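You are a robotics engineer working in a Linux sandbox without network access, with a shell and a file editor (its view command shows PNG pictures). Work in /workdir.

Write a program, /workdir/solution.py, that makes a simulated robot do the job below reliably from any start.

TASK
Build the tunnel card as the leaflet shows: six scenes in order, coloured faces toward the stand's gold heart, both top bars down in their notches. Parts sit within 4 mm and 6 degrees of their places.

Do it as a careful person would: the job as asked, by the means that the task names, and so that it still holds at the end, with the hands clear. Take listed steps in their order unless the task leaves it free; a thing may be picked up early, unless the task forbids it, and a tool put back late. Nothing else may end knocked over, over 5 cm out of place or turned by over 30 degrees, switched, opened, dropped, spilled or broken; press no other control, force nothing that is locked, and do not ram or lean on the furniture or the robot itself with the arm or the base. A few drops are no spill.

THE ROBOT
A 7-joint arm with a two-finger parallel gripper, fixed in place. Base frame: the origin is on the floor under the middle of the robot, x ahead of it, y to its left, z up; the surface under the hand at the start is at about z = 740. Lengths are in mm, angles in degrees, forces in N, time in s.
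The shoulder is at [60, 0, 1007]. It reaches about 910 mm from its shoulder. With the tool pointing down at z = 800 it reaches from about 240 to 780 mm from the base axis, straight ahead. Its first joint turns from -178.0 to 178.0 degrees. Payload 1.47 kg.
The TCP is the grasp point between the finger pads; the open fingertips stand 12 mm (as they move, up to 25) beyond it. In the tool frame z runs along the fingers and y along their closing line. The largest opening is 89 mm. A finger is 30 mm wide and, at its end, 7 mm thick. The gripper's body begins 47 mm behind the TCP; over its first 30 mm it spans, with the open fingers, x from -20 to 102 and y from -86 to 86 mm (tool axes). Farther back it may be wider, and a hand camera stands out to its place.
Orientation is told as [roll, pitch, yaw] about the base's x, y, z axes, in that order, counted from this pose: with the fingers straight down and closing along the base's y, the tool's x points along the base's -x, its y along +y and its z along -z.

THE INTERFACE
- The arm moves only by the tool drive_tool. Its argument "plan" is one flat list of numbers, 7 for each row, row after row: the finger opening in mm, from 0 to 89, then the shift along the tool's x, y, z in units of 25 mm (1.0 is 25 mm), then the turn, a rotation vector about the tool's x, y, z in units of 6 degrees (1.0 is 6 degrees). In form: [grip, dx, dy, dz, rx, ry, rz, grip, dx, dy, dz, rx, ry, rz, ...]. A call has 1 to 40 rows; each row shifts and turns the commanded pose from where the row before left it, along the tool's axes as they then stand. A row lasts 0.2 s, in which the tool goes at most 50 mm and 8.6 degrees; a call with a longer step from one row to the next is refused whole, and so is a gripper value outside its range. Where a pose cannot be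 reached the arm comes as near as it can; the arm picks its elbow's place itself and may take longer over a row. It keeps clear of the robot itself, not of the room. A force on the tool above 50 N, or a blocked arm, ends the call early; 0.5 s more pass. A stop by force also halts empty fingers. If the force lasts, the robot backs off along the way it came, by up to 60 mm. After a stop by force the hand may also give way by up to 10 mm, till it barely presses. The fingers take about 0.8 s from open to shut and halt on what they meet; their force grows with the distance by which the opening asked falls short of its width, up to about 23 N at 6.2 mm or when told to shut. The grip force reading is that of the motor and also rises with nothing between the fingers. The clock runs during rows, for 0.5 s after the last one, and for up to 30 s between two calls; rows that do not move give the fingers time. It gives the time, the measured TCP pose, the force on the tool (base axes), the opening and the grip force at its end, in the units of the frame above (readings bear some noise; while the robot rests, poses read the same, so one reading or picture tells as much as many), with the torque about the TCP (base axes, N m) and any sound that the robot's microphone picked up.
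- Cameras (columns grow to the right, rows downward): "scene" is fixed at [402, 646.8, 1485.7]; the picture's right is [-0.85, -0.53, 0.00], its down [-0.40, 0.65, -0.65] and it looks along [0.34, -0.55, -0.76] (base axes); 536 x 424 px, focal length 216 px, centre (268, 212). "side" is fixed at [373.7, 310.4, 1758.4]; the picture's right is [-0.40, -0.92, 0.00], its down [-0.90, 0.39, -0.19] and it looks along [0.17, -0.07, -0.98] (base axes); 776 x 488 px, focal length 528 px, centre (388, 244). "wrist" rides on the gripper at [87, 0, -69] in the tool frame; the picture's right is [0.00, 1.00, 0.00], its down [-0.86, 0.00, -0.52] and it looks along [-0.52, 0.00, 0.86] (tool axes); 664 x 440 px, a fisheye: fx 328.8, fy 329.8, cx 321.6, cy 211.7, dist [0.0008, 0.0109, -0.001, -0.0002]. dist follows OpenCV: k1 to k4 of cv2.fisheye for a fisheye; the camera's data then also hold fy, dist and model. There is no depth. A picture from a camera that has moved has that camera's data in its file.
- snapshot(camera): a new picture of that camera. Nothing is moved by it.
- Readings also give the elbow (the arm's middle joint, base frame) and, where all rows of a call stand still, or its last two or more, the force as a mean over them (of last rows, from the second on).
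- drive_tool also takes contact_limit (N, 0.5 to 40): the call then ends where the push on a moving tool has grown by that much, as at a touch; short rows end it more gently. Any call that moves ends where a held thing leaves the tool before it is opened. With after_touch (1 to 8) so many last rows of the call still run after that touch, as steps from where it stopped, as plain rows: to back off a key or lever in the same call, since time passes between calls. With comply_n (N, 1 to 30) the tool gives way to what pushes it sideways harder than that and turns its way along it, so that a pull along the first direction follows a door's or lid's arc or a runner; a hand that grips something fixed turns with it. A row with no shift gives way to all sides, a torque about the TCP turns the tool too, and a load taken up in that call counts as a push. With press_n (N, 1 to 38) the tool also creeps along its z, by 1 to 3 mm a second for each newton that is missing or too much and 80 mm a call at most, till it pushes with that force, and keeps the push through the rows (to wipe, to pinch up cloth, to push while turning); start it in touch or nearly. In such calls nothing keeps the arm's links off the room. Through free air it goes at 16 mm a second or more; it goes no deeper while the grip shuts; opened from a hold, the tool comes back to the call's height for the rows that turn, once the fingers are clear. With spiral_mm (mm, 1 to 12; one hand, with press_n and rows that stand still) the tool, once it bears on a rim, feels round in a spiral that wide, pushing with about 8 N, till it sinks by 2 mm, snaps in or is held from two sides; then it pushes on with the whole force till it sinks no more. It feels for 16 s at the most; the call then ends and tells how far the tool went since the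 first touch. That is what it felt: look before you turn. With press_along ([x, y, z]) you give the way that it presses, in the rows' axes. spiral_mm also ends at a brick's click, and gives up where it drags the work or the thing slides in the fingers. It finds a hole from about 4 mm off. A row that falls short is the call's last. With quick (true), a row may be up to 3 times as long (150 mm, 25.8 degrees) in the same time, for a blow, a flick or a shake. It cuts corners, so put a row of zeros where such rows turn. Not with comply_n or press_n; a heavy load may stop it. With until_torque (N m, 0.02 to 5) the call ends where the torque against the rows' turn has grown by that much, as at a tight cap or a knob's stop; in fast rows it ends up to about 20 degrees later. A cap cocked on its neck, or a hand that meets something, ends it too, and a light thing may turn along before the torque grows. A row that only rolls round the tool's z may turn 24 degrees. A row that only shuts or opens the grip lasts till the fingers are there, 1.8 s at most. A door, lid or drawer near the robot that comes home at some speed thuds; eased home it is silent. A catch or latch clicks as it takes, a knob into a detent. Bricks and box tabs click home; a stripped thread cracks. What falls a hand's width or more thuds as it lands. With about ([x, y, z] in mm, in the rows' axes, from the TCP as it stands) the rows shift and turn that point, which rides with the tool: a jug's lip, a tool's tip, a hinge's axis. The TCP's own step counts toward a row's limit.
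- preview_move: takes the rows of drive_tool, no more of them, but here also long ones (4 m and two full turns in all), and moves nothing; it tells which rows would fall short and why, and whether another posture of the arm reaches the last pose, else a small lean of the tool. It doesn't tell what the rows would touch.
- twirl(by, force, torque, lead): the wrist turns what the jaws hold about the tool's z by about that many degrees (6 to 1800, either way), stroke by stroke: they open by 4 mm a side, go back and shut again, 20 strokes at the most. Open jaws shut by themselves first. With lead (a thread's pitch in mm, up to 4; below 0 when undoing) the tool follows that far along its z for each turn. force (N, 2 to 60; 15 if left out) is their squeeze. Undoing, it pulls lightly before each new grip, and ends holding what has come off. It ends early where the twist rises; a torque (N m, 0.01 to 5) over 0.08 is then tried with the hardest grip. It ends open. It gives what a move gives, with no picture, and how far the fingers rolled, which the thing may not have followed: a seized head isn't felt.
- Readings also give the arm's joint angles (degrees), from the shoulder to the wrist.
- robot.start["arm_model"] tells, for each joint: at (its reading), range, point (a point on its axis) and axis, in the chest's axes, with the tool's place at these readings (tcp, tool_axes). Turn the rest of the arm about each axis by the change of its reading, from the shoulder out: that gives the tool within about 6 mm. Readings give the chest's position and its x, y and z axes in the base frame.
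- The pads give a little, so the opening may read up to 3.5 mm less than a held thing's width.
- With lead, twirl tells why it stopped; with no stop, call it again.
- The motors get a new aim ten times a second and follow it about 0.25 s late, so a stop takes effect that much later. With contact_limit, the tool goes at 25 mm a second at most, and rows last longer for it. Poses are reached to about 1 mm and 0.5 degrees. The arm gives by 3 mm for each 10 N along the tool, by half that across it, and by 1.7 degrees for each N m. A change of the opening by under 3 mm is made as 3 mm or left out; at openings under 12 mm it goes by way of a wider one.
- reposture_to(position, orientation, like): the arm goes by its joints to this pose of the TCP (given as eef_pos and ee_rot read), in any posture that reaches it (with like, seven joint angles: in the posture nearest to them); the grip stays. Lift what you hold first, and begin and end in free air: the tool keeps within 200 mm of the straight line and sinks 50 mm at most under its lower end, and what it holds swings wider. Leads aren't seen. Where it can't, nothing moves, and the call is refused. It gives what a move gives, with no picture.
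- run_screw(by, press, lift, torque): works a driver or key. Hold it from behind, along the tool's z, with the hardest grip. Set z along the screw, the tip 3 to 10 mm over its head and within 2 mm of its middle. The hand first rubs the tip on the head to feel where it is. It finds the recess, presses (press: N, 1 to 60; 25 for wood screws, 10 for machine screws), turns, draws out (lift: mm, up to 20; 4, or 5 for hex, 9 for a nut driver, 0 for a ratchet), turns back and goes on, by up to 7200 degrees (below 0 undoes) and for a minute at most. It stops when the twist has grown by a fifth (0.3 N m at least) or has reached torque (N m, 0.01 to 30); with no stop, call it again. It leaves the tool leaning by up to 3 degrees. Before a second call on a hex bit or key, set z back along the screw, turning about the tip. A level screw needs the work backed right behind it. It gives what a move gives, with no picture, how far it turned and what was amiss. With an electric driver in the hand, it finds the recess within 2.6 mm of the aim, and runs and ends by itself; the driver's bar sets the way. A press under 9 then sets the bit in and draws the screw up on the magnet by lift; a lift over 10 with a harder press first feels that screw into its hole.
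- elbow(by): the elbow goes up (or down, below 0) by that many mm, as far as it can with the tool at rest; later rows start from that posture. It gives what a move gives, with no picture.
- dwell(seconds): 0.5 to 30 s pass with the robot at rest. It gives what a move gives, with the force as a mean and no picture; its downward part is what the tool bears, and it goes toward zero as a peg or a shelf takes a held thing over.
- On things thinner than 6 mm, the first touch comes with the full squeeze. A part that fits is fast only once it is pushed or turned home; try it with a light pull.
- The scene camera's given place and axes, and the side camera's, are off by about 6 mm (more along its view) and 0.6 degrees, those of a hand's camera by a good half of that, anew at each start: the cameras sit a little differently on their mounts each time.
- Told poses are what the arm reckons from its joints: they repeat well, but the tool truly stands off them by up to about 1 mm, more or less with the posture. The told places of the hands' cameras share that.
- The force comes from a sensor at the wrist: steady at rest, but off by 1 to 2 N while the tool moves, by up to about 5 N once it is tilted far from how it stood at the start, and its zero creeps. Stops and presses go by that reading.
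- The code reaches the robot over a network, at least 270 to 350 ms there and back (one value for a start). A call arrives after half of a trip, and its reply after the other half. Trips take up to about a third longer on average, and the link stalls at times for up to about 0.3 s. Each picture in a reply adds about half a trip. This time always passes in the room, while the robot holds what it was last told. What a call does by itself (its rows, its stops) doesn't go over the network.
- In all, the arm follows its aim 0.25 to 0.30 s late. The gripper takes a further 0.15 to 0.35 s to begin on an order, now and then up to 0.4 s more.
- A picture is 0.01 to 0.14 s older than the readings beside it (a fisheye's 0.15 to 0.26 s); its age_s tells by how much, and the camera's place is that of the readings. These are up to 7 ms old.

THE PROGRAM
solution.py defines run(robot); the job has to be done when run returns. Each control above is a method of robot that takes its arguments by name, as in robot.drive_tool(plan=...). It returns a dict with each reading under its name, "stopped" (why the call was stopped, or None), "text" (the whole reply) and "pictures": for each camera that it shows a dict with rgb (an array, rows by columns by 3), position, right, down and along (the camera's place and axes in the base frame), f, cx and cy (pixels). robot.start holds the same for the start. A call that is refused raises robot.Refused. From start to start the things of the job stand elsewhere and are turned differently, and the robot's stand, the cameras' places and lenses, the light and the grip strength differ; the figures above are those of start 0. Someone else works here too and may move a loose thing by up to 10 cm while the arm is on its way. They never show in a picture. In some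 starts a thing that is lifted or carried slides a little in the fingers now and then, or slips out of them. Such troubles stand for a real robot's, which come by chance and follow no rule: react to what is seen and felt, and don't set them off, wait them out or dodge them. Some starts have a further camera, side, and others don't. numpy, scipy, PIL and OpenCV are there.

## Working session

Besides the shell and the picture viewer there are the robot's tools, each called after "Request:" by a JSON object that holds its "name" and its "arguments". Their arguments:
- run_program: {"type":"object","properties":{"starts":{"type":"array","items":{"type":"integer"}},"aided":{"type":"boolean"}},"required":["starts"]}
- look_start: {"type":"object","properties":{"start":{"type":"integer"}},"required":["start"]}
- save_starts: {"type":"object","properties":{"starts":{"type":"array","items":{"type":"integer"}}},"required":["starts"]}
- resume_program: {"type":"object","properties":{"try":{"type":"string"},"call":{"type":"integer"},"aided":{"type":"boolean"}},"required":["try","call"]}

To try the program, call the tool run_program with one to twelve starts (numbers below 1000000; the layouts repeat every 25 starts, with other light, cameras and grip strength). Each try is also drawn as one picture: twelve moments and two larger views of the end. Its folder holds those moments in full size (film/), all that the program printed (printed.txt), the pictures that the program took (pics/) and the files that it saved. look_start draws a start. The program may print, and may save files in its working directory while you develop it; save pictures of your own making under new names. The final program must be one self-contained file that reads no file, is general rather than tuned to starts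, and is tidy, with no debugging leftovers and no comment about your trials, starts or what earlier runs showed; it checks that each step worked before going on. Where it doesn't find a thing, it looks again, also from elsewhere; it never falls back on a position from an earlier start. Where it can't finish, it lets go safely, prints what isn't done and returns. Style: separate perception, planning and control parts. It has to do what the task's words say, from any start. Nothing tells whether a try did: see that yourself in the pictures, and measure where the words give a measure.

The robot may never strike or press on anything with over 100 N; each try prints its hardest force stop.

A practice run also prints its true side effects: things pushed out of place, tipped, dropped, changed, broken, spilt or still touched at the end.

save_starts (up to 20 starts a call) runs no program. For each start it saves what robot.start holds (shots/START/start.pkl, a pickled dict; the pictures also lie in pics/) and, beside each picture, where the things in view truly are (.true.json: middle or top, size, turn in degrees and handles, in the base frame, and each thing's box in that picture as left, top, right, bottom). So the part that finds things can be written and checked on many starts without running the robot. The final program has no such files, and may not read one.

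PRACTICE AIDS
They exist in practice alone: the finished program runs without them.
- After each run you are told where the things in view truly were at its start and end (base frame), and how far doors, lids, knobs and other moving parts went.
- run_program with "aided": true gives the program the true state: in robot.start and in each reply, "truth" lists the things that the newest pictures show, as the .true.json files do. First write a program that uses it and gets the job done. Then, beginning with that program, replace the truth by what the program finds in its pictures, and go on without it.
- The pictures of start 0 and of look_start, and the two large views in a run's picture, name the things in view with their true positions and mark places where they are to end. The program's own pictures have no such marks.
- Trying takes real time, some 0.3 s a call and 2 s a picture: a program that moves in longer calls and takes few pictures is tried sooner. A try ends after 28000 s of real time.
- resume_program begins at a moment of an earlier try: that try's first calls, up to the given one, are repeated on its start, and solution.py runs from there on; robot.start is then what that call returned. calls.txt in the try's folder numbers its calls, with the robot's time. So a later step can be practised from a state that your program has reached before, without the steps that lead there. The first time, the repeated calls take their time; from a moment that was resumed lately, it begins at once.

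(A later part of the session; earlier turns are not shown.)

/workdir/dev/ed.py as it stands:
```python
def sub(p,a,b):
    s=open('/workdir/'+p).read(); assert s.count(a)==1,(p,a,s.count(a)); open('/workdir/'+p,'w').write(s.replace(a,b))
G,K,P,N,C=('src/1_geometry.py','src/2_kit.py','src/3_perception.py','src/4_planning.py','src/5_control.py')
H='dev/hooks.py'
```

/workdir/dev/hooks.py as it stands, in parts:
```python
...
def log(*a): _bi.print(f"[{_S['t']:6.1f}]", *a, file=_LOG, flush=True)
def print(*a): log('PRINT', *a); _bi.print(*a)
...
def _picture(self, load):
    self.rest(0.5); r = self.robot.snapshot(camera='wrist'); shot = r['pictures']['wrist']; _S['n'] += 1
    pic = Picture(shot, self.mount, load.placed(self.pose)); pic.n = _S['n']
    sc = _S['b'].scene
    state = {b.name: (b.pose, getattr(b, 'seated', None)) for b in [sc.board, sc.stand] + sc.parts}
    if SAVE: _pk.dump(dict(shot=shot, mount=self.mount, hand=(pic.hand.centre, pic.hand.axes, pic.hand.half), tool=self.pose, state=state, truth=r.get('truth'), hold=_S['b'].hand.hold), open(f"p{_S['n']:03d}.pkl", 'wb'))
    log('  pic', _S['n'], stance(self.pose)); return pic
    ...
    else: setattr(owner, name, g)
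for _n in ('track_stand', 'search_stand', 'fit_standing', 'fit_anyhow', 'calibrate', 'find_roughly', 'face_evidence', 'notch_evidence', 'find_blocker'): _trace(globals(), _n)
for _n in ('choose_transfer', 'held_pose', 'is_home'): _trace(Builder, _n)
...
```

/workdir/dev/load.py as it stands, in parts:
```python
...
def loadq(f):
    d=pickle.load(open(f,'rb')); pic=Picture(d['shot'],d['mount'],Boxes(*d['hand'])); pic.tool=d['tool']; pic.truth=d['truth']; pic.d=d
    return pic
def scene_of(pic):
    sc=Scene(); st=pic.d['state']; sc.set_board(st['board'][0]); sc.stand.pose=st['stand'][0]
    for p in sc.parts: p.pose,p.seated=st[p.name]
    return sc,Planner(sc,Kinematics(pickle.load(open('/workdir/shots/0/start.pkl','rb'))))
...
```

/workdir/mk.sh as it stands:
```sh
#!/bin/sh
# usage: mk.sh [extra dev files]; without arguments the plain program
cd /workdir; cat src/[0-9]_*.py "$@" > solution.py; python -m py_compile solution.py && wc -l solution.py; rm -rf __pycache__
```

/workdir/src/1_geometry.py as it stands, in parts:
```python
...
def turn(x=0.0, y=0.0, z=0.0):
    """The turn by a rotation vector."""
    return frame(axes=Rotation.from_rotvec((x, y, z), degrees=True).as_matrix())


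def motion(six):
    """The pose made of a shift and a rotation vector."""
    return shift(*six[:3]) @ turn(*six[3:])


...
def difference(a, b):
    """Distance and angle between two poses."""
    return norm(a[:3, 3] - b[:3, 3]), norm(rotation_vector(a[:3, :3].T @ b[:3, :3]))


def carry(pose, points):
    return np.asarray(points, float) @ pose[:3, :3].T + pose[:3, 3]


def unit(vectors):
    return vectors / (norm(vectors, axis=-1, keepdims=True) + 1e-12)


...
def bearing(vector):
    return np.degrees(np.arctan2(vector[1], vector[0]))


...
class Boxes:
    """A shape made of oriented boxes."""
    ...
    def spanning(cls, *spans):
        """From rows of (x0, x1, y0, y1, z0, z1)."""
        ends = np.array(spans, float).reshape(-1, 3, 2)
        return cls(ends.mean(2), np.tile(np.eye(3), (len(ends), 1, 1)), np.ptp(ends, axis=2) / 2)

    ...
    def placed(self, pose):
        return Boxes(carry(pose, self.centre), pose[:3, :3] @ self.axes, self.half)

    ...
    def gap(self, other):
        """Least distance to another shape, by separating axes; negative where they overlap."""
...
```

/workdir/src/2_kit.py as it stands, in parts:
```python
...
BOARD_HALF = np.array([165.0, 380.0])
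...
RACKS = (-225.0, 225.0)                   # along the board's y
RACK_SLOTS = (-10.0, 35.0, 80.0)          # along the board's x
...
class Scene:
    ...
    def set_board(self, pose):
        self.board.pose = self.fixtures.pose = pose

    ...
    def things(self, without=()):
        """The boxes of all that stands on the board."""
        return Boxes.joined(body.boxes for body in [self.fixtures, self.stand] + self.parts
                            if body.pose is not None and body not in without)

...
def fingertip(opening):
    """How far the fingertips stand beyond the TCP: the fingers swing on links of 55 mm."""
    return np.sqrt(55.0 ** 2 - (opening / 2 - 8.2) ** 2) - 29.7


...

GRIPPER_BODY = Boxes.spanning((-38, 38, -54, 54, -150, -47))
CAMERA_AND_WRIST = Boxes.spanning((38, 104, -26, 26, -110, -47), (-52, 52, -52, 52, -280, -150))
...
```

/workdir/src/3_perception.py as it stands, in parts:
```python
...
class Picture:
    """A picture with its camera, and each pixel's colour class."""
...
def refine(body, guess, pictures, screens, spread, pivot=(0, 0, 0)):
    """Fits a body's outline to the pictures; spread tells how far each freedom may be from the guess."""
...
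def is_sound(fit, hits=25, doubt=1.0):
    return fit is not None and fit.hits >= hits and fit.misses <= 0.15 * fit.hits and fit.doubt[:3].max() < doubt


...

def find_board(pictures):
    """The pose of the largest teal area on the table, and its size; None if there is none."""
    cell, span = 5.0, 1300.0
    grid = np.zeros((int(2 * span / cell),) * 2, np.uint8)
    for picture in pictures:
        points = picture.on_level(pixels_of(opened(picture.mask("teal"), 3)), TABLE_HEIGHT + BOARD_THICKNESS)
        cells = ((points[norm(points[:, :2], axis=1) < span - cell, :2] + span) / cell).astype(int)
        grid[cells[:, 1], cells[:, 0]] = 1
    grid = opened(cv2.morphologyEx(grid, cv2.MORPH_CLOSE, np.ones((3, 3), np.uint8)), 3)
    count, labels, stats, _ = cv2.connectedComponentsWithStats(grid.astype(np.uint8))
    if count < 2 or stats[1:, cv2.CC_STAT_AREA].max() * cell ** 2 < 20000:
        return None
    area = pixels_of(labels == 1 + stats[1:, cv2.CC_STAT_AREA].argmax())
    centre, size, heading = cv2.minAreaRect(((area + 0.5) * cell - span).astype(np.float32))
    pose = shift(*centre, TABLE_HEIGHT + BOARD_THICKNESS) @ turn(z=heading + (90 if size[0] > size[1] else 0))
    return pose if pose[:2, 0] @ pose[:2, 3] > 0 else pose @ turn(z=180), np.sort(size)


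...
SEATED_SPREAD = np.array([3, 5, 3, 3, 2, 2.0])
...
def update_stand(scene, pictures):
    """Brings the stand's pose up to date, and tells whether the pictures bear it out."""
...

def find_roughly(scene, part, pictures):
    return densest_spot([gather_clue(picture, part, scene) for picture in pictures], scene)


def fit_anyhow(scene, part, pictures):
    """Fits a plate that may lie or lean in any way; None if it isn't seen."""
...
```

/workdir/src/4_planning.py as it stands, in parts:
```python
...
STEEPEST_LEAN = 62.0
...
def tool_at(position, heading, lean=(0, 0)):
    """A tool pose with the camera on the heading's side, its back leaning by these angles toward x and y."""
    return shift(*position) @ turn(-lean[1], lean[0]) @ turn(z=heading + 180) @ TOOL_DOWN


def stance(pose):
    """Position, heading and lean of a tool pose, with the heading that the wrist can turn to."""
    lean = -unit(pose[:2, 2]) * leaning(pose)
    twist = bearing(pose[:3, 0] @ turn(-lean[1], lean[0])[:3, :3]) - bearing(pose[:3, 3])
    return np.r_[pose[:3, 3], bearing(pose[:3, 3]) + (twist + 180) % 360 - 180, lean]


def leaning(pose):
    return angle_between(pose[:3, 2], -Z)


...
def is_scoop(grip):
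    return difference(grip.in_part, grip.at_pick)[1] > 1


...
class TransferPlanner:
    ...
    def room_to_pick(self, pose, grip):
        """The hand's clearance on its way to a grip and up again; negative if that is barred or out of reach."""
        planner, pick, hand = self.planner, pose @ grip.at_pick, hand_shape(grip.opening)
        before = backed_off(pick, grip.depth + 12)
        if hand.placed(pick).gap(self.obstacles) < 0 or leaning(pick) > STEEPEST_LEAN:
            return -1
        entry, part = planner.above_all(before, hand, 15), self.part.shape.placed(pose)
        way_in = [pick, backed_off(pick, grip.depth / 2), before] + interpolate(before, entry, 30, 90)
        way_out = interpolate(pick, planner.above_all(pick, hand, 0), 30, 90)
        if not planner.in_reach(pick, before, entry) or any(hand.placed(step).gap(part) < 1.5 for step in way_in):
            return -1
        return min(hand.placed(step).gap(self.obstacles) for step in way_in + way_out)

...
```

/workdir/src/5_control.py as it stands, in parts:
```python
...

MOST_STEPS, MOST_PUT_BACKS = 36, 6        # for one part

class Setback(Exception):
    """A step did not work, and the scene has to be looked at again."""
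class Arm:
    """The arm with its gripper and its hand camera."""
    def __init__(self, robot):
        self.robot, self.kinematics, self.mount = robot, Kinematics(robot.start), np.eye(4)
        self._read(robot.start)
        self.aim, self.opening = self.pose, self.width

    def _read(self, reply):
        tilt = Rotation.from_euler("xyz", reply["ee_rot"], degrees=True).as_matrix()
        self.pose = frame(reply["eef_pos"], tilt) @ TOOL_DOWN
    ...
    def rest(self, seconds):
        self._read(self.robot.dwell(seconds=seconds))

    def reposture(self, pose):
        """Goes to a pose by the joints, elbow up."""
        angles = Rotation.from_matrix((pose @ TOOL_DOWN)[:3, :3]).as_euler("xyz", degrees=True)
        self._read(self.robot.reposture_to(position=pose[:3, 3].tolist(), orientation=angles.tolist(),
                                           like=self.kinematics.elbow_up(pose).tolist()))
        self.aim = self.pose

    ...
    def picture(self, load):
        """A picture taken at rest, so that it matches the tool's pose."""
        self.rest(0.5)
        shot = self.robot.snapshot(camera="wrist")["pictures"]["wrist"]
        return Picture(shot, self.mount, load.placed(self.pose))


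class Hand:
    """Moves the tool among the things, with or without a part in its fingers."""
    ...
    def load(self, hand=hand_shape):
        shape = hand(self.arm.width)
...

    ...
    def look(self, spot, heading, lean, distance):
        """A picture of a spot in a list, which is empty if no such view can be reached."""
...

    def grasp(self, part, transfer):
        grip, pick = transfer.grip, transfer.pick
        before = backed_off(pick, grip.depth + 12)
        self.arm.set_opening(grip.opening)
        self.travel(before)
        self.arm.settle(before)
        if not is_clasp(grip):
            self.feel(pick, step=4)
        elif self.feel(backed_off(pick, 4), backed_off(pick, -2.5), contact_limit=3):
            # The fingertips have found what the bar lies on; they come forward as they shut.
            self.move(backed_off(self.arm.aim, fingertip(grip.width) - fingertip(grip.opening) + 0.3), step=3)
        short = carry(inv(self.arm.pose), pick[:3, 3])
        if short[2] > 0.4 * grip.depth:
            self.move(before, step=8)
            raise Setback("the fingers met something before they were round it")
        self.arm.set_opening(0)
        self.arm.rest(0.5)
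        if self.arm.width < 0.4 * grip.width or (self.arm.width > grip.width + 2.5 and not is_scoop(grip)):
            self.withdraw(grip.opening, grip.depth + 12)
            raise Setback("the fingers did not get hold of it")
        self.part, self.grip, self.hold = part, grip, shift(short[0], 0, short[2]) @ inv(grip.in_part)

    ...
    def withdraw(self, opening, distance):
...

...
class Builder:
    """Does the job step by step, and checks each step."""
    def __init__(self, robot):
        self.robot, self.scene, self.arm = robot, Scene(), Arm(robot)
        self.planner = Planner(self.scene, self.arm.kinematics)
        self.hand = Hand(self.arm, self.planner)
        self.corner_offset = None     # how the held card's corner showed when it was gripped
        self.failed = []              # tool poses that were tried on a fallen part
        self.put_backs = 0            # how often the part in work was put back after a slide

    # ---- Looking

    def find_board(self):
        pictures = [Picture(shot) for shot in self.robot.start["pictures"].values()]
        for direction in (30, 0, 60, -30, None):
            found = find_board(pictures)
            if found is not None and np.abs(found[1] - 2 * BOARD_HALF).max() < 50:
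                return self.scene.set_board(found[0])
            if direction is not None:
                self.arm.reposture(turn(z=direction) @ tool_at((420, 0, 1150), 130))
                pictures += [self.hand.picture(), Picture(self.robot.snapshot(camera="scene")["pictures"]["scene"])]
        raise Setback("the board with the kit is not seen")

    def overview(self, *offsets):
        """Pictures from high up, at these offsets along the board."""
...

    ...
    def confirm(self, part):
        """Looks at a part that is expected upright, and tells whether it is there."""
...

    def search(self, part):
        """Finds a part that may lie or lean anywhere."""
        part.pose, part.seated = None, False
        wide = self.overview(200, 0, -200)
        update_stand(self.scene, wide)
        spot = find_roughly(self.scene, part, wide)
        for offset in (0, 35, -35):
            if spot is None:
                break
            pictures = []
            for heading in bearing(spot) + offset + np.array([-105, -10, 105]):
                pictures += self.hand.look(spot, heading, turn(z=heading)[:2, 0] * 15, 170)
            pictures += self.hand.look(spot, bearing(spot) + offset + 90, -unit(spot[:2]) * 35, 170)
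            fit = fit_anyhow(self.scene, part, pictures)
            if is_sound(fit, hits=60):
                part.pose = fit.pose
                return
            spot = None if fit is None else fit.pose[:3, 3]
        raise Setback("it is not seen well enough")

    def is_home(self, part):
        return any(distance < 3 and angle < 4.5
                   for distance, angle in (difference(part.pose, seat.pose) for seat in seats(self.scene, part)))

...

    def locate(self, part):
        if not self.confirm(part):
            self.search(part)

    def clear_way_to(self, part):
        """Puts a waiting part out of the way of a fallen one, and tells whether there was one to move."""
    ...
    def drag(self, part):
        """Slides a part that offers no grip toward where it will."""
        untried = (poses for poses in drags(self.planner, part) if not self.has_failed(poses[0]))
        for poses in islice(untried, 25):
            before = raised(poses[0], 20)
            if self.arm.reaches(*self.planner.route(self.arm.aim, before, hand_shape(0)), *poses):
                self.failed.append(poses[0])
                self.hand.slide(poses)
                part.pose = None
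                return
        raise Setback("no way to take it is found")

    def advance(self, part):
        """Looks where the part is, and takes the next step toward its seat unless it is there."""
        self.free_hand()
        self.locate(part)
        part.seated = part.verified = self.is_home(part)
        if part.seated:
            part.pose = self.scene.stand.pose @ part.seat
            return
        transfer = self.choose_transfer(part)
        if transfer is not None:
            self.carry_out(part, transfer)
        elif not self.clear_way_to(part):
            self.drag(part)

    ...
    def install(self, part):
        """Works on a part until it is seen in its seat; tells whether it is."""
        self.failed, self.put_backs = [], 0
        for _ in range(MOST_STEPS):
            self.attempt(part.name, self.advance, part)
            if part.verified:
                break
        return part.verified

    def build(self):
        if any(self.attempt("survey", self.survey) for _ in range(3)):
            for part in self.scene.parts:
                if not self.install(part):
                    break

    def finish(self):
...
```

View /workdir/pics/a.png

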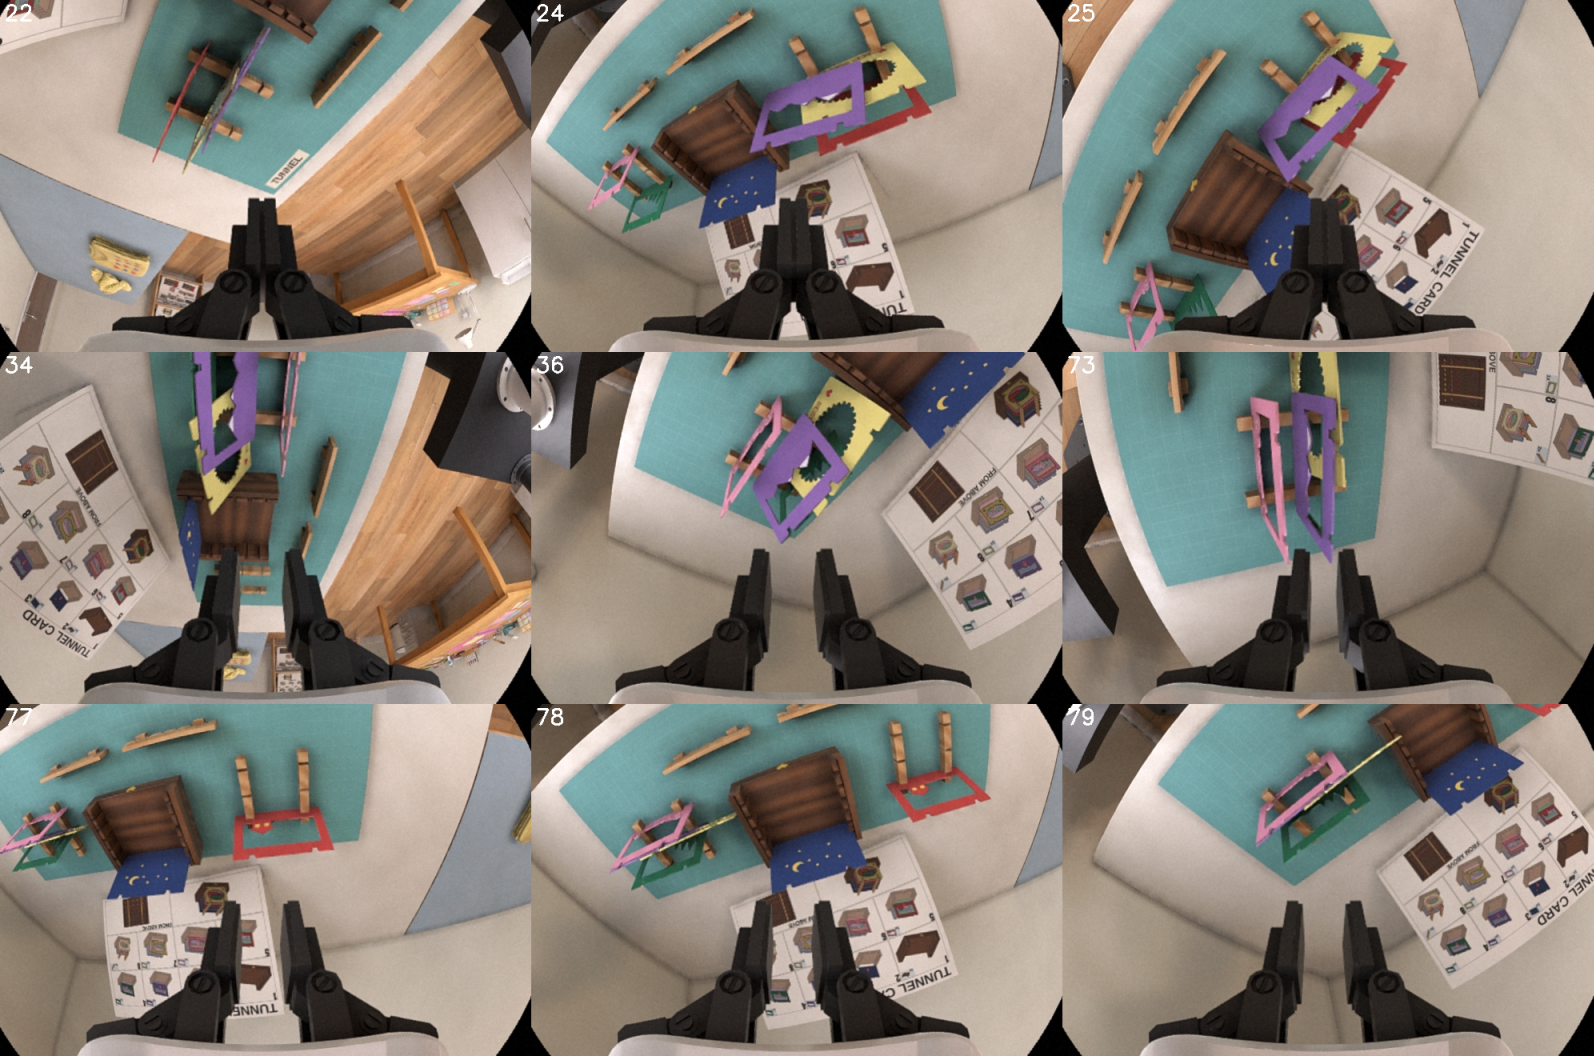

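```bash
cd /workdir; python - <<'E'
exec(open('dev/ed.py').read())
# --- board
sub(P,'''def find_board(pictures):
    """The pose of the largest teal area on the table, and its size; None if there is none."""
''','''def teal_area(pictures):
    """By how much the largest teal area on the table misses the board's size, and its pose."""
''')
sub(P,'''< 20000:
        return None
''','''< 20000:
        return np.inf, None
''')
sub(P,'''    return pose if pose[:2, 0] @ pose[:2, 3] > 0 else pose @ turn(z=180), np.sort(size)
''','''    return np.abs(np.sort(size) - 2 * BOARD_HALF).max(), pose if pose[:2, 0] @ pose[:2, 3] > 0 else pose @ turn(z=180)


def find_board(pictures):
    """The board's pose, from one picture or from all, whichever shows its size best; None if it isn't seen whole."""
    error, pose = min((teal_area(group) for group in [pictures] + [[one] for one in pictures]), key=lambda area: area[0])
    return pose if error < 50 else None
''')
sub(C,'''            found = find_board(pictures)
            if found is not None and np.abs(found[1] - 2 * BOARD_HALF).max() < 50:
                return self.scene.set_board(found[0])
''','''            pose = find_board(pictures)
            if pose is not None:
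                return self.scene.set_board(pose)
''')
# --- jaw gap
sub(K,'''GRIPPER_BODY = Boxes''','''def between_fingers(opening):
    return Boxes.spanning((-16, 16, -opening / 2, opening / 2, fingertip(opening) - 42, fingertip(opening)))


GRIPPER_BODY = Boxes''')
sub(N,'''        if hand.placed(pick).gap(self.obstacles) < 0 or leaning(pick) > STEEPEST_LEAN:
            return -1
''','''        if leaning(pick) > STEEPEST_LEAN or (hand + between_fingers(grip.opening)).placed(pick).gap(self.obstacles) < 0:
            return -1
''')
sub(C,'''        if self.arm.width < 0.4 * grip.width or (self.arm.width > grip.width + 2.5 and not is_scoop(grip)):
            self.withdraw(grip.opening, grip.depth + 12)
            raise Setback("the fingers did not get hold of it")
''','''        too_wide = self.arm.width > grip.width + (1.0 if part.is_card else 2.5) and not is_scoop(grip)
        if too_wide or self.arm.width < 0.4 * grip.width:
            self.withdraw(grip.opening, grip.depth + 12)
            raise Setback("the fingers did not get hold of it alone")
''')
# --- tool pose from the camera
sub(C,'''        self.aim, self.opening = self.pose, self.width

''','''        self.aim, self.opening = self.pose, self.width
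        self.tool_in_camera = inv(Picture(robot.start["pictures"]["wrist"]).told) @ self.pose

''')
sub(C,'''        """A picture taken at rest, so that it matches the tool's pose."""
        self.rest(0.5)
        shot = self.robot.snapshot(camera="wrist")["pictures"]["wrist"]
        return Picture(shot, self.mount, load.placed(self.pose))
''','''        """A picture taken at rest; the tool's pose is read from it, so that the two match."""
        self.rest(0.5)
        shot = self.robot.snapshot(camera="wrist")["pictures"]["wrist"]
        picture = Picture(shot, self.mount, load.placed(self.pose))
        self.pose = picture.told @ self.tool_in_camera
        return picture
''')
sub(H,'''pic.n = _S['n']
''','''pic.n = _S['n']; self.pose = pic.told @ self.tool_in_camera
''')
E
ls shots | tr '\n' ' '; cat > dev/t17.py <<'E'
exec(open('load.py').read())
import json,os
for d in sorted(glob.glob('../shots/*'),key=lambda d:int(d.split('/')[-1])):
    st=pickle.load(open(d+'/start.pkl','rb')); pics=[Picture(s) for s in st['pictures'].values()]
    res=[teal_area(g) for g in [pics]+[[p] for p in pics]]
    T=find_board(pics)
    tr=None
    for f in glob.glob(d+'/pics/*.true.json'):
        j=json.load(open(f)); j=j if isinstance(j,list) else j.get('things',j)
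        for t in j:
            if 'stand' in t['name']: tr=t
    m=np.array(tr.get('middle') or tr.get('top'))[:2] if tr else None
    print(d.split('/')[-1],list(st['pictures']),[round(float(e)) if e<1e9 else '-' for e,_ in res],None if T is None else (np.round(T[:2,3]+(60,0)-m),round(bearing(T[:3,0]),1)))
E
cd dev; python t17.py
```

```text
0 1 10 11 12 13 14 15 16 17 18 19 2 20 21 22 23 24 3 4 5 6 7 8 9 Traceback (most recent call last):
  File "/workdir/dev/t17.py", line 13, in <module>
    print(d.split('/')[-1],list(st['pictures']),[round(float(e)) if e<1e9 else '-' for e,_ in res],None if T is None else (np.round(T[:2,3]+(60,0)-m),round(bearing(T[:3,0]),1)))
                                                                                                                                    ~~~~~~~~~~~~~~^~
TypeError: unsupported operand type(s) for -: 'float' and 'NoneType'
```

```bash
cd /workdir/dev; ls ../shots/0 ../shots/0/pics; head -c 600 ../shots/0/pics/*scene.true.json 2>/dev/null || find ../shots/0 -name '*.true.json' | head -1 | xargs head -c 600
```

```text
../shots/0:
pics
start.pkl

../shots/0/pics:
000_scene.json
000_scene.png
000_scene.true.json
000_side.json
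000_side.png
000_side.true.json
000_wrist.json
000_wrist.png
000_wrist.true.json
{"time_s": 0.0, "things": [{"name": "sky scene card", "centre": [609.0, 65.0, 801.0], "size": [144.0, 2.0, 105.0], "yaw": -90.0, "tilt": 2, "foot_top_z": [749.0, 854.0], "box": [293, 187, 311, 224]}, {"name": "mountain scene card", "centre": [563.0, 515.0, 801.0], "size": [144.0, 2.0, 105.0], "yaw": -90.0, "tilt": 2, "foot_top_z": [749.0, 854.0], "box": [231, 278, 263, 332]}, {"name": "forest scene card", "centre": [654.0, 65.0, 801.0], "size": [144.0, 2.0, 105.0], "yaw": -90.0, "tilt": 2, "foot_top_z": [749.0, 854.0], "box": [284, 182, 302, 220]}, {"name": "cottage scene card", "centre": [654
```

Request:
{"name": "save_starts", "arguments": {"starts": [100,101,102,103,104,105,106,107,108,109,110,111]}}

```text
shots/100: start.pkl, pics/000_scene.true.json, pics/000_wrist.true.json, pics/000_side.true.json
shots/101: start.pkl, pics/000_scene.true.json, pics/000_wrist.true.json, pics/000_side.true.json
shots/102: start.pkl, pics/000_scene.true.json, pics/000_wrist.true.json, pics/000_side.true.json
shots/103: start.pkl, pics/000_scene.true.json, pics/000_wrist.true.json, pics/000_side.true.json
shots/104: start.pkl, pics/000_scene.true.json, pics/000_wrist.true.json, pics/000_side.true.json
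shots/105: start.pkl, pics/000_scene.true.json, pics/000_wrist.true.json, pics/000_side.true.json
shots/106: start.pkl, pics/000_scene.true.json, pics/000_wrist.true.json, pics/000_side.true.json
shots/107: start.pkl, pics/000_scene.true.json, pics/000_wrist.true.json, pics/000_side.true.json
shots/108: start.pkl, pics/000_scene.true.json, pics/000_wrist.true.json, pics/000_side.true.json
shots/109: start.pkl, pics/000_scene.true.json, pics/000_wrist.true.json, pics/000_side.true.json
shots/110: start.pkl, pics/000_scene.true.json, pics/000_wrist.true.json, pics/000_side.true.json
shots/111: start.pkl, pics/000_scene.true.json, pics/000_wrist.true.json, pics/000_side.true.json
```

```bash
cd /workdir/dev; sed -i "s/np.array(tr.get('middle') or tr.get('top'))/np.array(tr['centre'])/" t17.py; python t17.py
```

```text
Traceback (most recent call last):
  File "/workdir/dev/t17.py", line 13, in <module>
    print(d.split('/')[-1],list(st['pictures']),[round(float(e)) if e<1e9 else '-' for e,_ in res],None if T is None else (np.round(T[:2,3]+(60,0)-m),round(bearing(T[:3,0]),1)))
                                                                                                                                    ~~~~~~~~~~~~~~^~
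TypeError: unsupported operand type(s) for -: 'float' and 'NoneType'
```

```bash
cd /workdir/dev; python -c "
import json;print([t['name'] for t in json.load(open('../shots/0/pics/000_side.true.json'))['things']])"; sed -i "s/if 'stand' in t\['name'\]: tr=t/if 'forest' in t['name']: tr=t/; s/T\[:2,3\]+(60,0)-m/T[:2,3]+(80,-225)-m/" t17.py; python t17.py
```

```text
['sky scene card', 'mountain scene card', 'forest scene card', 'cottage scene card', 'garden scene card', 'window scene card', 'notched top bar', 'notched top bar']
0 ['scene', 'wrist', 'side'] [20, 7, 140, 7] (array([-0., -0.]), -0.5)
1 ['scene', 'wrist', 'side'] [10, 10, 10, 0] (array([-2., -2.]), -0.0)
2 ['scene', 'wrist', 'side'] [10, 50, 0, 10] (array([-6.,  2.]), -0.0)
3 ['scene', 'wrist', 'side'] [20, 0, 5, 5] (array([14.,  2.]), -0.0)
4 ['scene', 'wrist', 'side'] [10, 2, 15, 0] (array([-2., -2.]), -0.0)
5 ['scene', 'wrist', 'side'] [15, 15, 170, 5] (array([4., 0.]), -0.0)
6 ['scene', 'wrist', 'side'] [20, 10, 35, 5] (array([ 6., -5.]), -0.0)
7 ['scene', 'wrist', 'side'] [5, 5, 15, 5] (array([-2., -5.]), -0.0)
8 ['scene', 'wrist', 'side'] [10, 5, 0, 9] (array([-6., -3.]), 0.0)
9 ['scene', 'wrist', 'side'] [20, 5, 220, 5] (array([-12.,  -0.]), 0.0)
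10 ['scene', 'wrist', 'side'] [20, 19, 20, 3] (array([5., 3.]), -0.4)
11 ['scene', 'wrist', 'side'] [16, 0, 5, 0] (array([-2., -8.]), -0.0)
12 ['scene', 'wrist', 'side'] [10, 5, 10, 0] (array([4., 2.]), -0.0)
13 ['scene', 'wrist', 'side'] [5, 5, 10, 0] (array([-12.,   2.]), -0.0)
14 ['scene', 'wrist', 'side'] [40, 35, 10, 0] (array([-7., 12.]), 0.0)
15 ['scene', 'wrist', 'side'] [5, 5, 215, 5] (array([-4.,  2.]), 0.0)
16 ['scene', 'wrist', 'side'] [10, 0, 10, 5] (array([-6., -2.]), -0.0)
17 ['scene', 'wrist', 'side'] [15, 5, 265, 0] (array([ 3., -8.]), 0.0)
18 ['scene', 'wrist', 'side'] [15, 10, 5, 0] (array([-2., -3.]), 0.0)
19 ['scene', 'wrist', 'side'] [5, 5, 10, 9] (array([-4.,  0.]), -0.0)
20 ['scene', 'wrist', 'side'] [7, 0, 15, 5] (array([-6., -3.]), 0.0)
21 ['scene', 'wrist', 'side'] [5, 6, 5, 5] (array([-4., -5.]), -0.0)
22 ['scene', 'wrist', 'side'] [15, 0, 13, 0] (array([-2.,  8.]), -0.0)
23 ['scene', 'wrist', 'side'] [13, 6, 10, 5] (array([-4., -5.]), -0.0)
24 ['scene', 'wrist', 'side'] [10, 12, 5, 2] (array([1., 5.]), -0.4)
100 ['scene', 'wrist', 'side'] [15, 12, 10, 5] (array([-2., -5.]), -0.0)
101 ['scene', 'wrist', 'side'] [10, 55, 5, 5] (array([-6., 10.]), -0.0)
102 ['scene', 'wrist', 'side'] [5, 0, 130, 0] (array([-2., -2.]), -0.0)
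103 ['scene', 'wrist', 'side'] [15, 3, 5, 0] (array([ 4., -8.]), -0.0)
104 ['scene', 'wrist', 'side'] [10, 5, 5, 5] (array([4., 0.]), -0.0)
105 ['scene', 'wrist', 'side'] [30, 10, 7, 0] (array([-6.,  2.]), -0.0)
106 ['scene', 'wrist', 'side'] [10, 0, 10, 0] (array([-2.,  2.]), -0.0)
107 ['scene', 'wrist', 'side'] [10, 10, 5, 5] (array([ 1., -0.]), 0.0)
108 ['scene', 'wrist', 'side'] [15, 10, 10, 0] (array([-6., -2.]), -0.0)
109 ['scene', 'wrist', 'side'] [30, 15, 5, 0] (array([-2., 12.]), 0.0)
110 ['scene', 'wrist', 'side'] [50, 51, 10, 5] (array([-2.,  5.]), -0.0)
111 ['scene', 'wrist', 'side'] [15, 10, 10, 3] (array([-5., -2.]), 0.4)
```

```bash
cd /workdir/dev; cat > t18.py <<'E'
exec(open('load.py').read())
import os
for d in sorted(glob.glob('../runs/0[12][048]_*')):
    if not os.path.exists(d+'/p012.pkl'): continue
    try: pics=[loadq(d+'/p%03d.pkl'%i) for i in (1,2,3)]; B=loadq(d+'/p012.pkl').d['state']['board'][0]
    except Exception as e: continue
    res=[teal_area(g) for g in [pics]+[[p] for p in pics]]
    T=find_board(pics)
    print(d.split('/')[-1],[round(float(e)) if e<1e9 else '-' for e,_ in res],None if T is None else (np.round((T-B)[:2,3]),round(bearing(T[:3,0]),1)), np.round((res[0][1]-B)[:2,3]), np.round((pics[0].d['state']['board'][0]-B)[:2,3]))
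E
python t18.py
```

```text
018_start10 [10, 210, 435, 10] (array([-6., -3.]), -0.0) [-6. -3.] [4. 7.]
018_start11 [0, 5, 430, 5] (array([0., 2.]), 0.0) [0. 2.] [3. 0.]
018_start15 [30, 100, 430, 30] (array([ -7., -13.]), 0.0) [ -7. -13.] [-2.  2.]
018_start16 [10, 130, 435, 10] (array([-2., -2.]), -0.0) [-2. -2.] [-5.  3.]
018_start17 [25, 190, 430, 25] (array([ -4., -11.]), 0.0) [ -4. -11.] [-1. -8.]
018_start18 [5, 200, 430, 5] (array([-4.,  4.]), 0.0) [-4.  4.] [-2.  2.]
018_start22 [5, 10, 430, 5] (array([-6.,  1.]), -0.0) [-6.  1.] [-1.  6.]
018_start7 [10, 205, 435, 10] (array([ 8., -7.]), 0.0) [ 8. -7.] [ 1. -5.]
020_start15 [5, 5, 5, 430] (array([ 0., -0.]), -0.0) [ 0. -0.] [0. 0.]
024_start100 [0, 195, 435, 5] (array([ 0., -3.]), -0.0) [ 0. -3.] [ 8. -6.]
024_start101 [0, 150, 430, 0] (array([ 0., -2.]), -0.0) [ 0. -2.] [-2.  3.]
024_start102 [0, 195, 430, 0] (array([-9., -2.]), 0.0) [-9. -2.] [-2. -5.]
024_start103 [5, 190, 430, 5] (array([-2., -0.]), -0.0) [-2. -0.] [ 3. -0.]
024_start104 [5, 205, 435, 5] (array([ 1., -1.]), -0.0) [ 1. -1.] [ 1. -1.]
024_start105 [5, 200, 430, 8] (array([-4., -0.]), -0.0) [-4. -0.] [  3. -13.]
024_start106 [15, 205, 435, 15] (array([ -2., -11.]), -0.0) [ -2. -11.] [ 1. -1.]
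024_start107 [10, 195, 430, 5] (array([-0., -6.]), -0.0) [-0. -3.] [2. 2.]
024_start108 [5, 200, 430, 5] (array([1., 4.]), -0.0) [1. 4.] [-4. -6.]
024_start109 [5, 5, 430, 5] (array([ 1., -5.]), -0.0) [ 1. -5.] [-2. -2.]Traceback (most recent call last):
  File "/workdir/dev/t18.py", line 9, in <module>
    print(d.split('/')[-1],[round(float(e)) if e<1e9 else '-' for e,_ in res],None if T is None else (np.round((T-B)[:2,3]),round(bearing(T[:3,0]),1)), np.round((res[0][1]-B)[:2,3]), np.round((pics[0].d['state']['board'][0]-B)[:2,3]))
                                                                                                                ~^~
TypeError: unsupported operand type(s) for -: 'float' and 'NoneType'
```

```bash
cd /workdir; python - <<'E'
exec(open('dev/ed.py').read())
sub(P,'''    """The board's pose, from one picture or from all, whichever shows its size best; None if it isn't seen whole."""
    error, pose = min((teal_area(group) for group in [pictures] + [[one] for one in pictures]), key=lambda area: area[0])
    return pose if error < 50 else None
''','''    """The teal area of one picture or of all, whichever has most nearly the board's size."""
    return min((teal_area(group) for group in [pictures] + [[one] for one in pictures]), key=lambda area: area[0])
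''')
sub(C,'''        for direction in (30, 0, 60, -30, None):
            pose = find_board(pictures)
            if pose is not None:
                return self.scene.set_board(pose)
            if direction is not None:
                self.arm.reposture(turn(z=direction) @ tool_at((420, 0, 1150), 130))
                pictures += [self.hand.picture(), Picture(self.robot.snapshot(camera="scene")["pictures"]["scene"])]
        raise Setback("the board with the kit is not seen")
''','''        for direction in (30, 0, 60, -30):
            if find_board(pictures)[0] <= 25:
                break
            self.arm.reposture(turn(z=direction) @ tool_at((420, 0, 1150), 130))
            pictures += [self.hand.picture(), Picture(self.robot.snapshot(camera="scene")["pictures"]["scene"])]
        error, pose = find_board(pictures)
        if error > 60:
            raise Setback("the board with the kit is not seen")
        self.scene.set_board(pose)
''')
s=open(C).read()
a=s.index('    def search(self, part):'); b=s.index('    def is_home(self, part):')
s=s[:a]+'''    def views_around(self, spot, offset):
        views = [(heading, turn(z=heading)[:2, 0] * 15) for heading in bearing(spot) + offset + np.array([-105, -10, 105])]
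        views.append((bearing(spot) + offset + 90, -unit(spot[:2]) * 35))
        return [picture for heading, lean in views for picture in self.hand.look(spot, heading, lean, 170)]

    def search(self, part):
        """Finds a part that may lie or lean anywhere, and gives the pictures that it took."""
        part.pose, part.seated, part.verified = None, False, False
        wide = self.overview(200, 0, -200)
        update_stand(self.scene, wide)
        # What does not show from above may be hidden among the cards in the racks or in the stand.
        hideouts = [carry(self.scene.board.pose, (RACK_SLOTS[1], y, 50)) for y in RACKS]
        for spot in [find_roughly(self.scene, part, wide), *hideouts, carry(self.scene.stand.pose, (0, 0, 70))]:
            for offset in (0, 35, -35):
                if spot is None:
                    break
                close = self.views_around(spot, offset)
                fit = fit_anyhow(self.scene, part, close)
                if is_sound(fit, hits=60):
                    part.pose = fit.pose
                    return wide + close
                spot = None if fit is None else fit.pose[:3, 3]
        self.dead_ends += 1
        raise Setback("it is not seen well enough")

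    def locate(self, part):
        """Finds a part and notes whether it is in its seat; gives the pictures of the search, if one was needed."""
        pictures = [] if self.confirm(part) else self.search(part)
        part.seated = part.verified = self.is_home(part)
        if part.seated:
            part.pose = self.scene.stand.pose @ part.seat
        return pictures

'''+s[b:]
open(C,'w').write(s)
sub(C,'''    def locate(self, part):
        if not self.confirm(part):
            self.search(part)

''','')
sub(C,'''        self.locate(part)
        part.seated = part.verified = self.is_home(part)
        if part.seated:
            part.pose = self.scene.stand.pose @ part.seat
            return
''','''        for other in misplaced(self.scene, self.locate(part)):
            self.locate(other)
        if part.seated:
            return
''')
sub(C,'''        raise Setback("no way to take it is found")''','''        self.dead_ends += 1
        raise Setback("no way to take it is found")''')
sub(C,'''        self.put_backs = 0            # how often the part in work was put back after a slide
''','''        self.put_backs = 0            # how often the part in work was put back after a slide
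        self.dead_ends = 0            # and how often no way to go on with it was found
''')
sub(C,'MOST_STEPS, MOST_PUT_BACKS = 36, 6        # for one part','MOST_STEPS, MOST_PUT_BACKS, MOST_DEAD_ENDS = 36, 6, 3        # for one part')
sub(C,'self.failed, self.put_backs = [], 0','self.failed, self.put_backs, self.dead_ends = [], 0, 0')
sub(C,'''            if part.verified:
                break''','''            if part.verified or self.dead_ends >= MOST_DEAD_ENDS:
                break''')
sub(C,'''            for part in self.scene.parts:
                if not self.install(part):
                    break
''','''            # The second round is for a part that has been knocked out of its seat again.
            for part in 2 * self.scene.parts:
                if not (part.verified or self.install(part)):
                    break
''')
sub(P,'''def find_roughly(scene''','''def misplaced(scene, pictures):
    """The parts that the pictures show not to be where they are believed to be."""
    fits = {part: refine(part, part.pose, pictures, scene.things([part]), SEATED_SPREAD)
            for part in scene.parts if part.pose is not None and pictures}
    return [part for part, fit in fits.items() if fit.misses > 20 + 0.5 * fit.hits or difference(fit.pose, part.pose)[0] > 10]


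def find_roughly(scene''')
sub(H,"'find_blocker')","'find_blocker', 'misplaced')")
E
cd dev; cat > t19.py <<'E'
exec(open('load.py').read())
import re
for run in sys.argv[1:]:
    L=open(f'../runs/{run}/log.txt').read()
    for m in list(re.finditer(r'fit_anyhow (\w+ \w+) \[([p\d,]+)\] => Fit\(\[([^\]]*)\]',L))[:3]:
        ns=[int(x[1:]) for x in m[2].split(',')]; ns=list(range(ns[0]-3,ns[-1]+1))
        pics=[loadq(f'../runs/{run}/p{n:03d}.pkl') for n in ns]; sc,pl=scene_of(pics[-1])
        part=[p for p in sc.parts if p.name==m[1]][0]; part.pose=motion(np.array(m[3].split(),float))
        t=time.time(); out=[]
        for p in sc.parts:
            f=refine(p,p.pose,pics,sc.things([p]),SEATED_SPREAD); out.append(f"{p.name[:4]}{'*' if p is part else ''} {f.hits}/{f.misses} {difference(f.pose,p.pose)[0]:.0f}")
        print(run,ns[0],' | '.join(out),[p.name for p in misplaced(sc,pics)],round(time.time()-t,1))
E
python t19.py $(cd ../runs; grep -l fit_anyhow 01[89]*/log.txt 02*/log.txt | cut -d/ -f1)
```

```text
(no output)
```

```bash
cd /workdir/dev; sed -i 's/fit_anyhow (/fit_anyhow +(/' t19.py; python t19.py $(cd ../runs; grep -l fit_anyhow 01[89]*/log.txt 02*/log.txt | cut -d/ -f1) 2>&1 | cut -c1-230
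```

```text
018_start15 73 sky  123/34 4 | moun 146/8 4 | fore 133/32 1 | cott 212/15 0 | gard 185/6 1 | wind 267/6 2 | righ 149/0 1 | left* 308/11 0 [] 3.5
018_start15 80 sky  136/14 3 | moun 172/3 1 | fore 153/13 2 | cott 182/10 0 | gard 180/3 1 | wind 253/3 2 | righ 187/0 1 | left* 258/1 1 [] 3.2
018_start15 87 sky  175/15 3 | moun 197/3 1 | fore 185/8 2 | cott 201/11 1 | gard 192/5 1 | wind 251/3 2 | righ 185/0 2 | left* 296/1 0 [] 3.1
020_start15 1 sky  182/14 3 | moun 198/4 1 | fore 170/9 2 | cott 205/12 1 | gard 207/5 1 | wind 261/5 2 | righ 184/1 1 | left* 294/0 2 [] 3.5
020_start15 8 sky  167/9 2 | moun 166/8 1 | fore 154/39 1 | cott 186/19 2 | gard 132/24 9 | wind 170/17 2 | righ 192/0 1 | left* 365/0 1 [] 2.7
020_start15 15 sky  166/8 2 | moun 169/4 1 | fore 147/7 1 | cott 174/23 2 | gard 130/19 8 | wind 164/7 2 | righ 169/0 1 | left* 368/0 1 [] 2.9
021_start15 1 sky  180/15 3 | moun 193/4 1 | fore 171/8 2 | cott 201/10 1 | gard 196/6 1 | wind 258/4 2 | righ 185/1 1 | left* 295/0 2 [] 3.3
021_start15 8 sky  164/8 2 | moun 161/7 1 | fore 154/29 1 | cott 178/24 2 | gard 148/5 1 | wind 165/18 1 | righ 193/0 1 | left* 372/0 1 [] 2.9
021_start15 15 sky  167/8 2 | moun 148/3 1 | fore 146/13 2 | cott 170/23 1 | gard 147/5 1 | wind 163/12 2 | righ 174/0 1 | left* 369/0 1 [] 3.1
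024_start111 19 sky  338/13 1 | moun* 582/11 0 | fore 459/52 2 | cott 272/20 4 | gard 430/19 2 | wind 329/24 2 | righ 246/21 9 | left 312/2 1 [] 3.7
024_start111 31 sky  386/16 1 | moun* 437/0 0 | fore 152/38 3 | cott 131/8 1 | gard 653/15 2 | wind 5/248 2 | righ 269/6 1 | left 128/5 3 ['window card'] 3.1
024_start111 38 sky  377/18 1 | moun* 443/0 0 | fore 148/45 2 | cott 134/8 2 | gard 639/14 2 | wind 3/249 2 | righ 271/4 1 | left 124/5 3 ['window card'] 3.5
```

```bash
cd /workdir; sed -i 's/difference(fit.pose, part.pose)\[0\] > 10\]/difference(fit.pose, part.pose)[0] > 14]/' src/3_perception.py; cat > dev/drop.py <<'E'

# practice only: opens the fingers on the way, to exercise the recovery
DROP_SEED, DROP_COUNT, DROP_FROM = 1, 2, range(8)
_init1 = Builder.__init__
def _init(self, robot):
    _init1(self, robot)
    rng = _S['rng'] = np.random.default_rng([DROP_SEED, int(np.asarray(robot.start['pictures']['wrist']['rgb']).sum())])
    _S['drops'] = [self.scene.parts[k].name for k in rng.choice(list(DROP_FROM), DROP_COUNT, replace=False)]
    gone = [(), ('side',), ('side', 'scene')][rng.integers(3)]
    for name in gone: robot.start['pictures'].pop(name, None)
    log('PRINT plan', _S['drops'], gone)
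Builder.__init__ = _init
_drive1 = Arm._drive
def _drive(self, poses, **o):
    part = _S['b'].hand.part if hasattr(_S['b'], 'hand') else None
    if part is not None and part.name in _S.get('drops', ()) and len(poses) > 4 and norm((poses[-1] - self.aim)[:2, 3]) > 50:
        _S['drops'].remove(part.name); k = int(_S['rng'].integers(1, len(poses) - 1))
        r = _drive1(self, poses[:k], **o)
        if r: return r
        self.opening = 14; _drive1(self, poses[k:k + 2]); log('PRINT forced drop', part.name, stance(self.pose))
        self.rest(1.0); self.opening = 0; _drive1(self, [self.aim]); self.rest(0.5)
        return 'the held thing left the tool'
    return _drive1(self, poses, **o)
Arm._drive = _drive
E
cat >> dev/hooks.py <<'E'
_grasp0 = Hand.grasp
def _grasp(self, part, transfer):
    try: _grasp0(self, part, transfer)
    finally: log('grasp width', self.arm.width)
Hand.grasp = _grasp
E
./mk.sh dev/hooks.py dev/drop.py
```

```text
1803 solution.py
```

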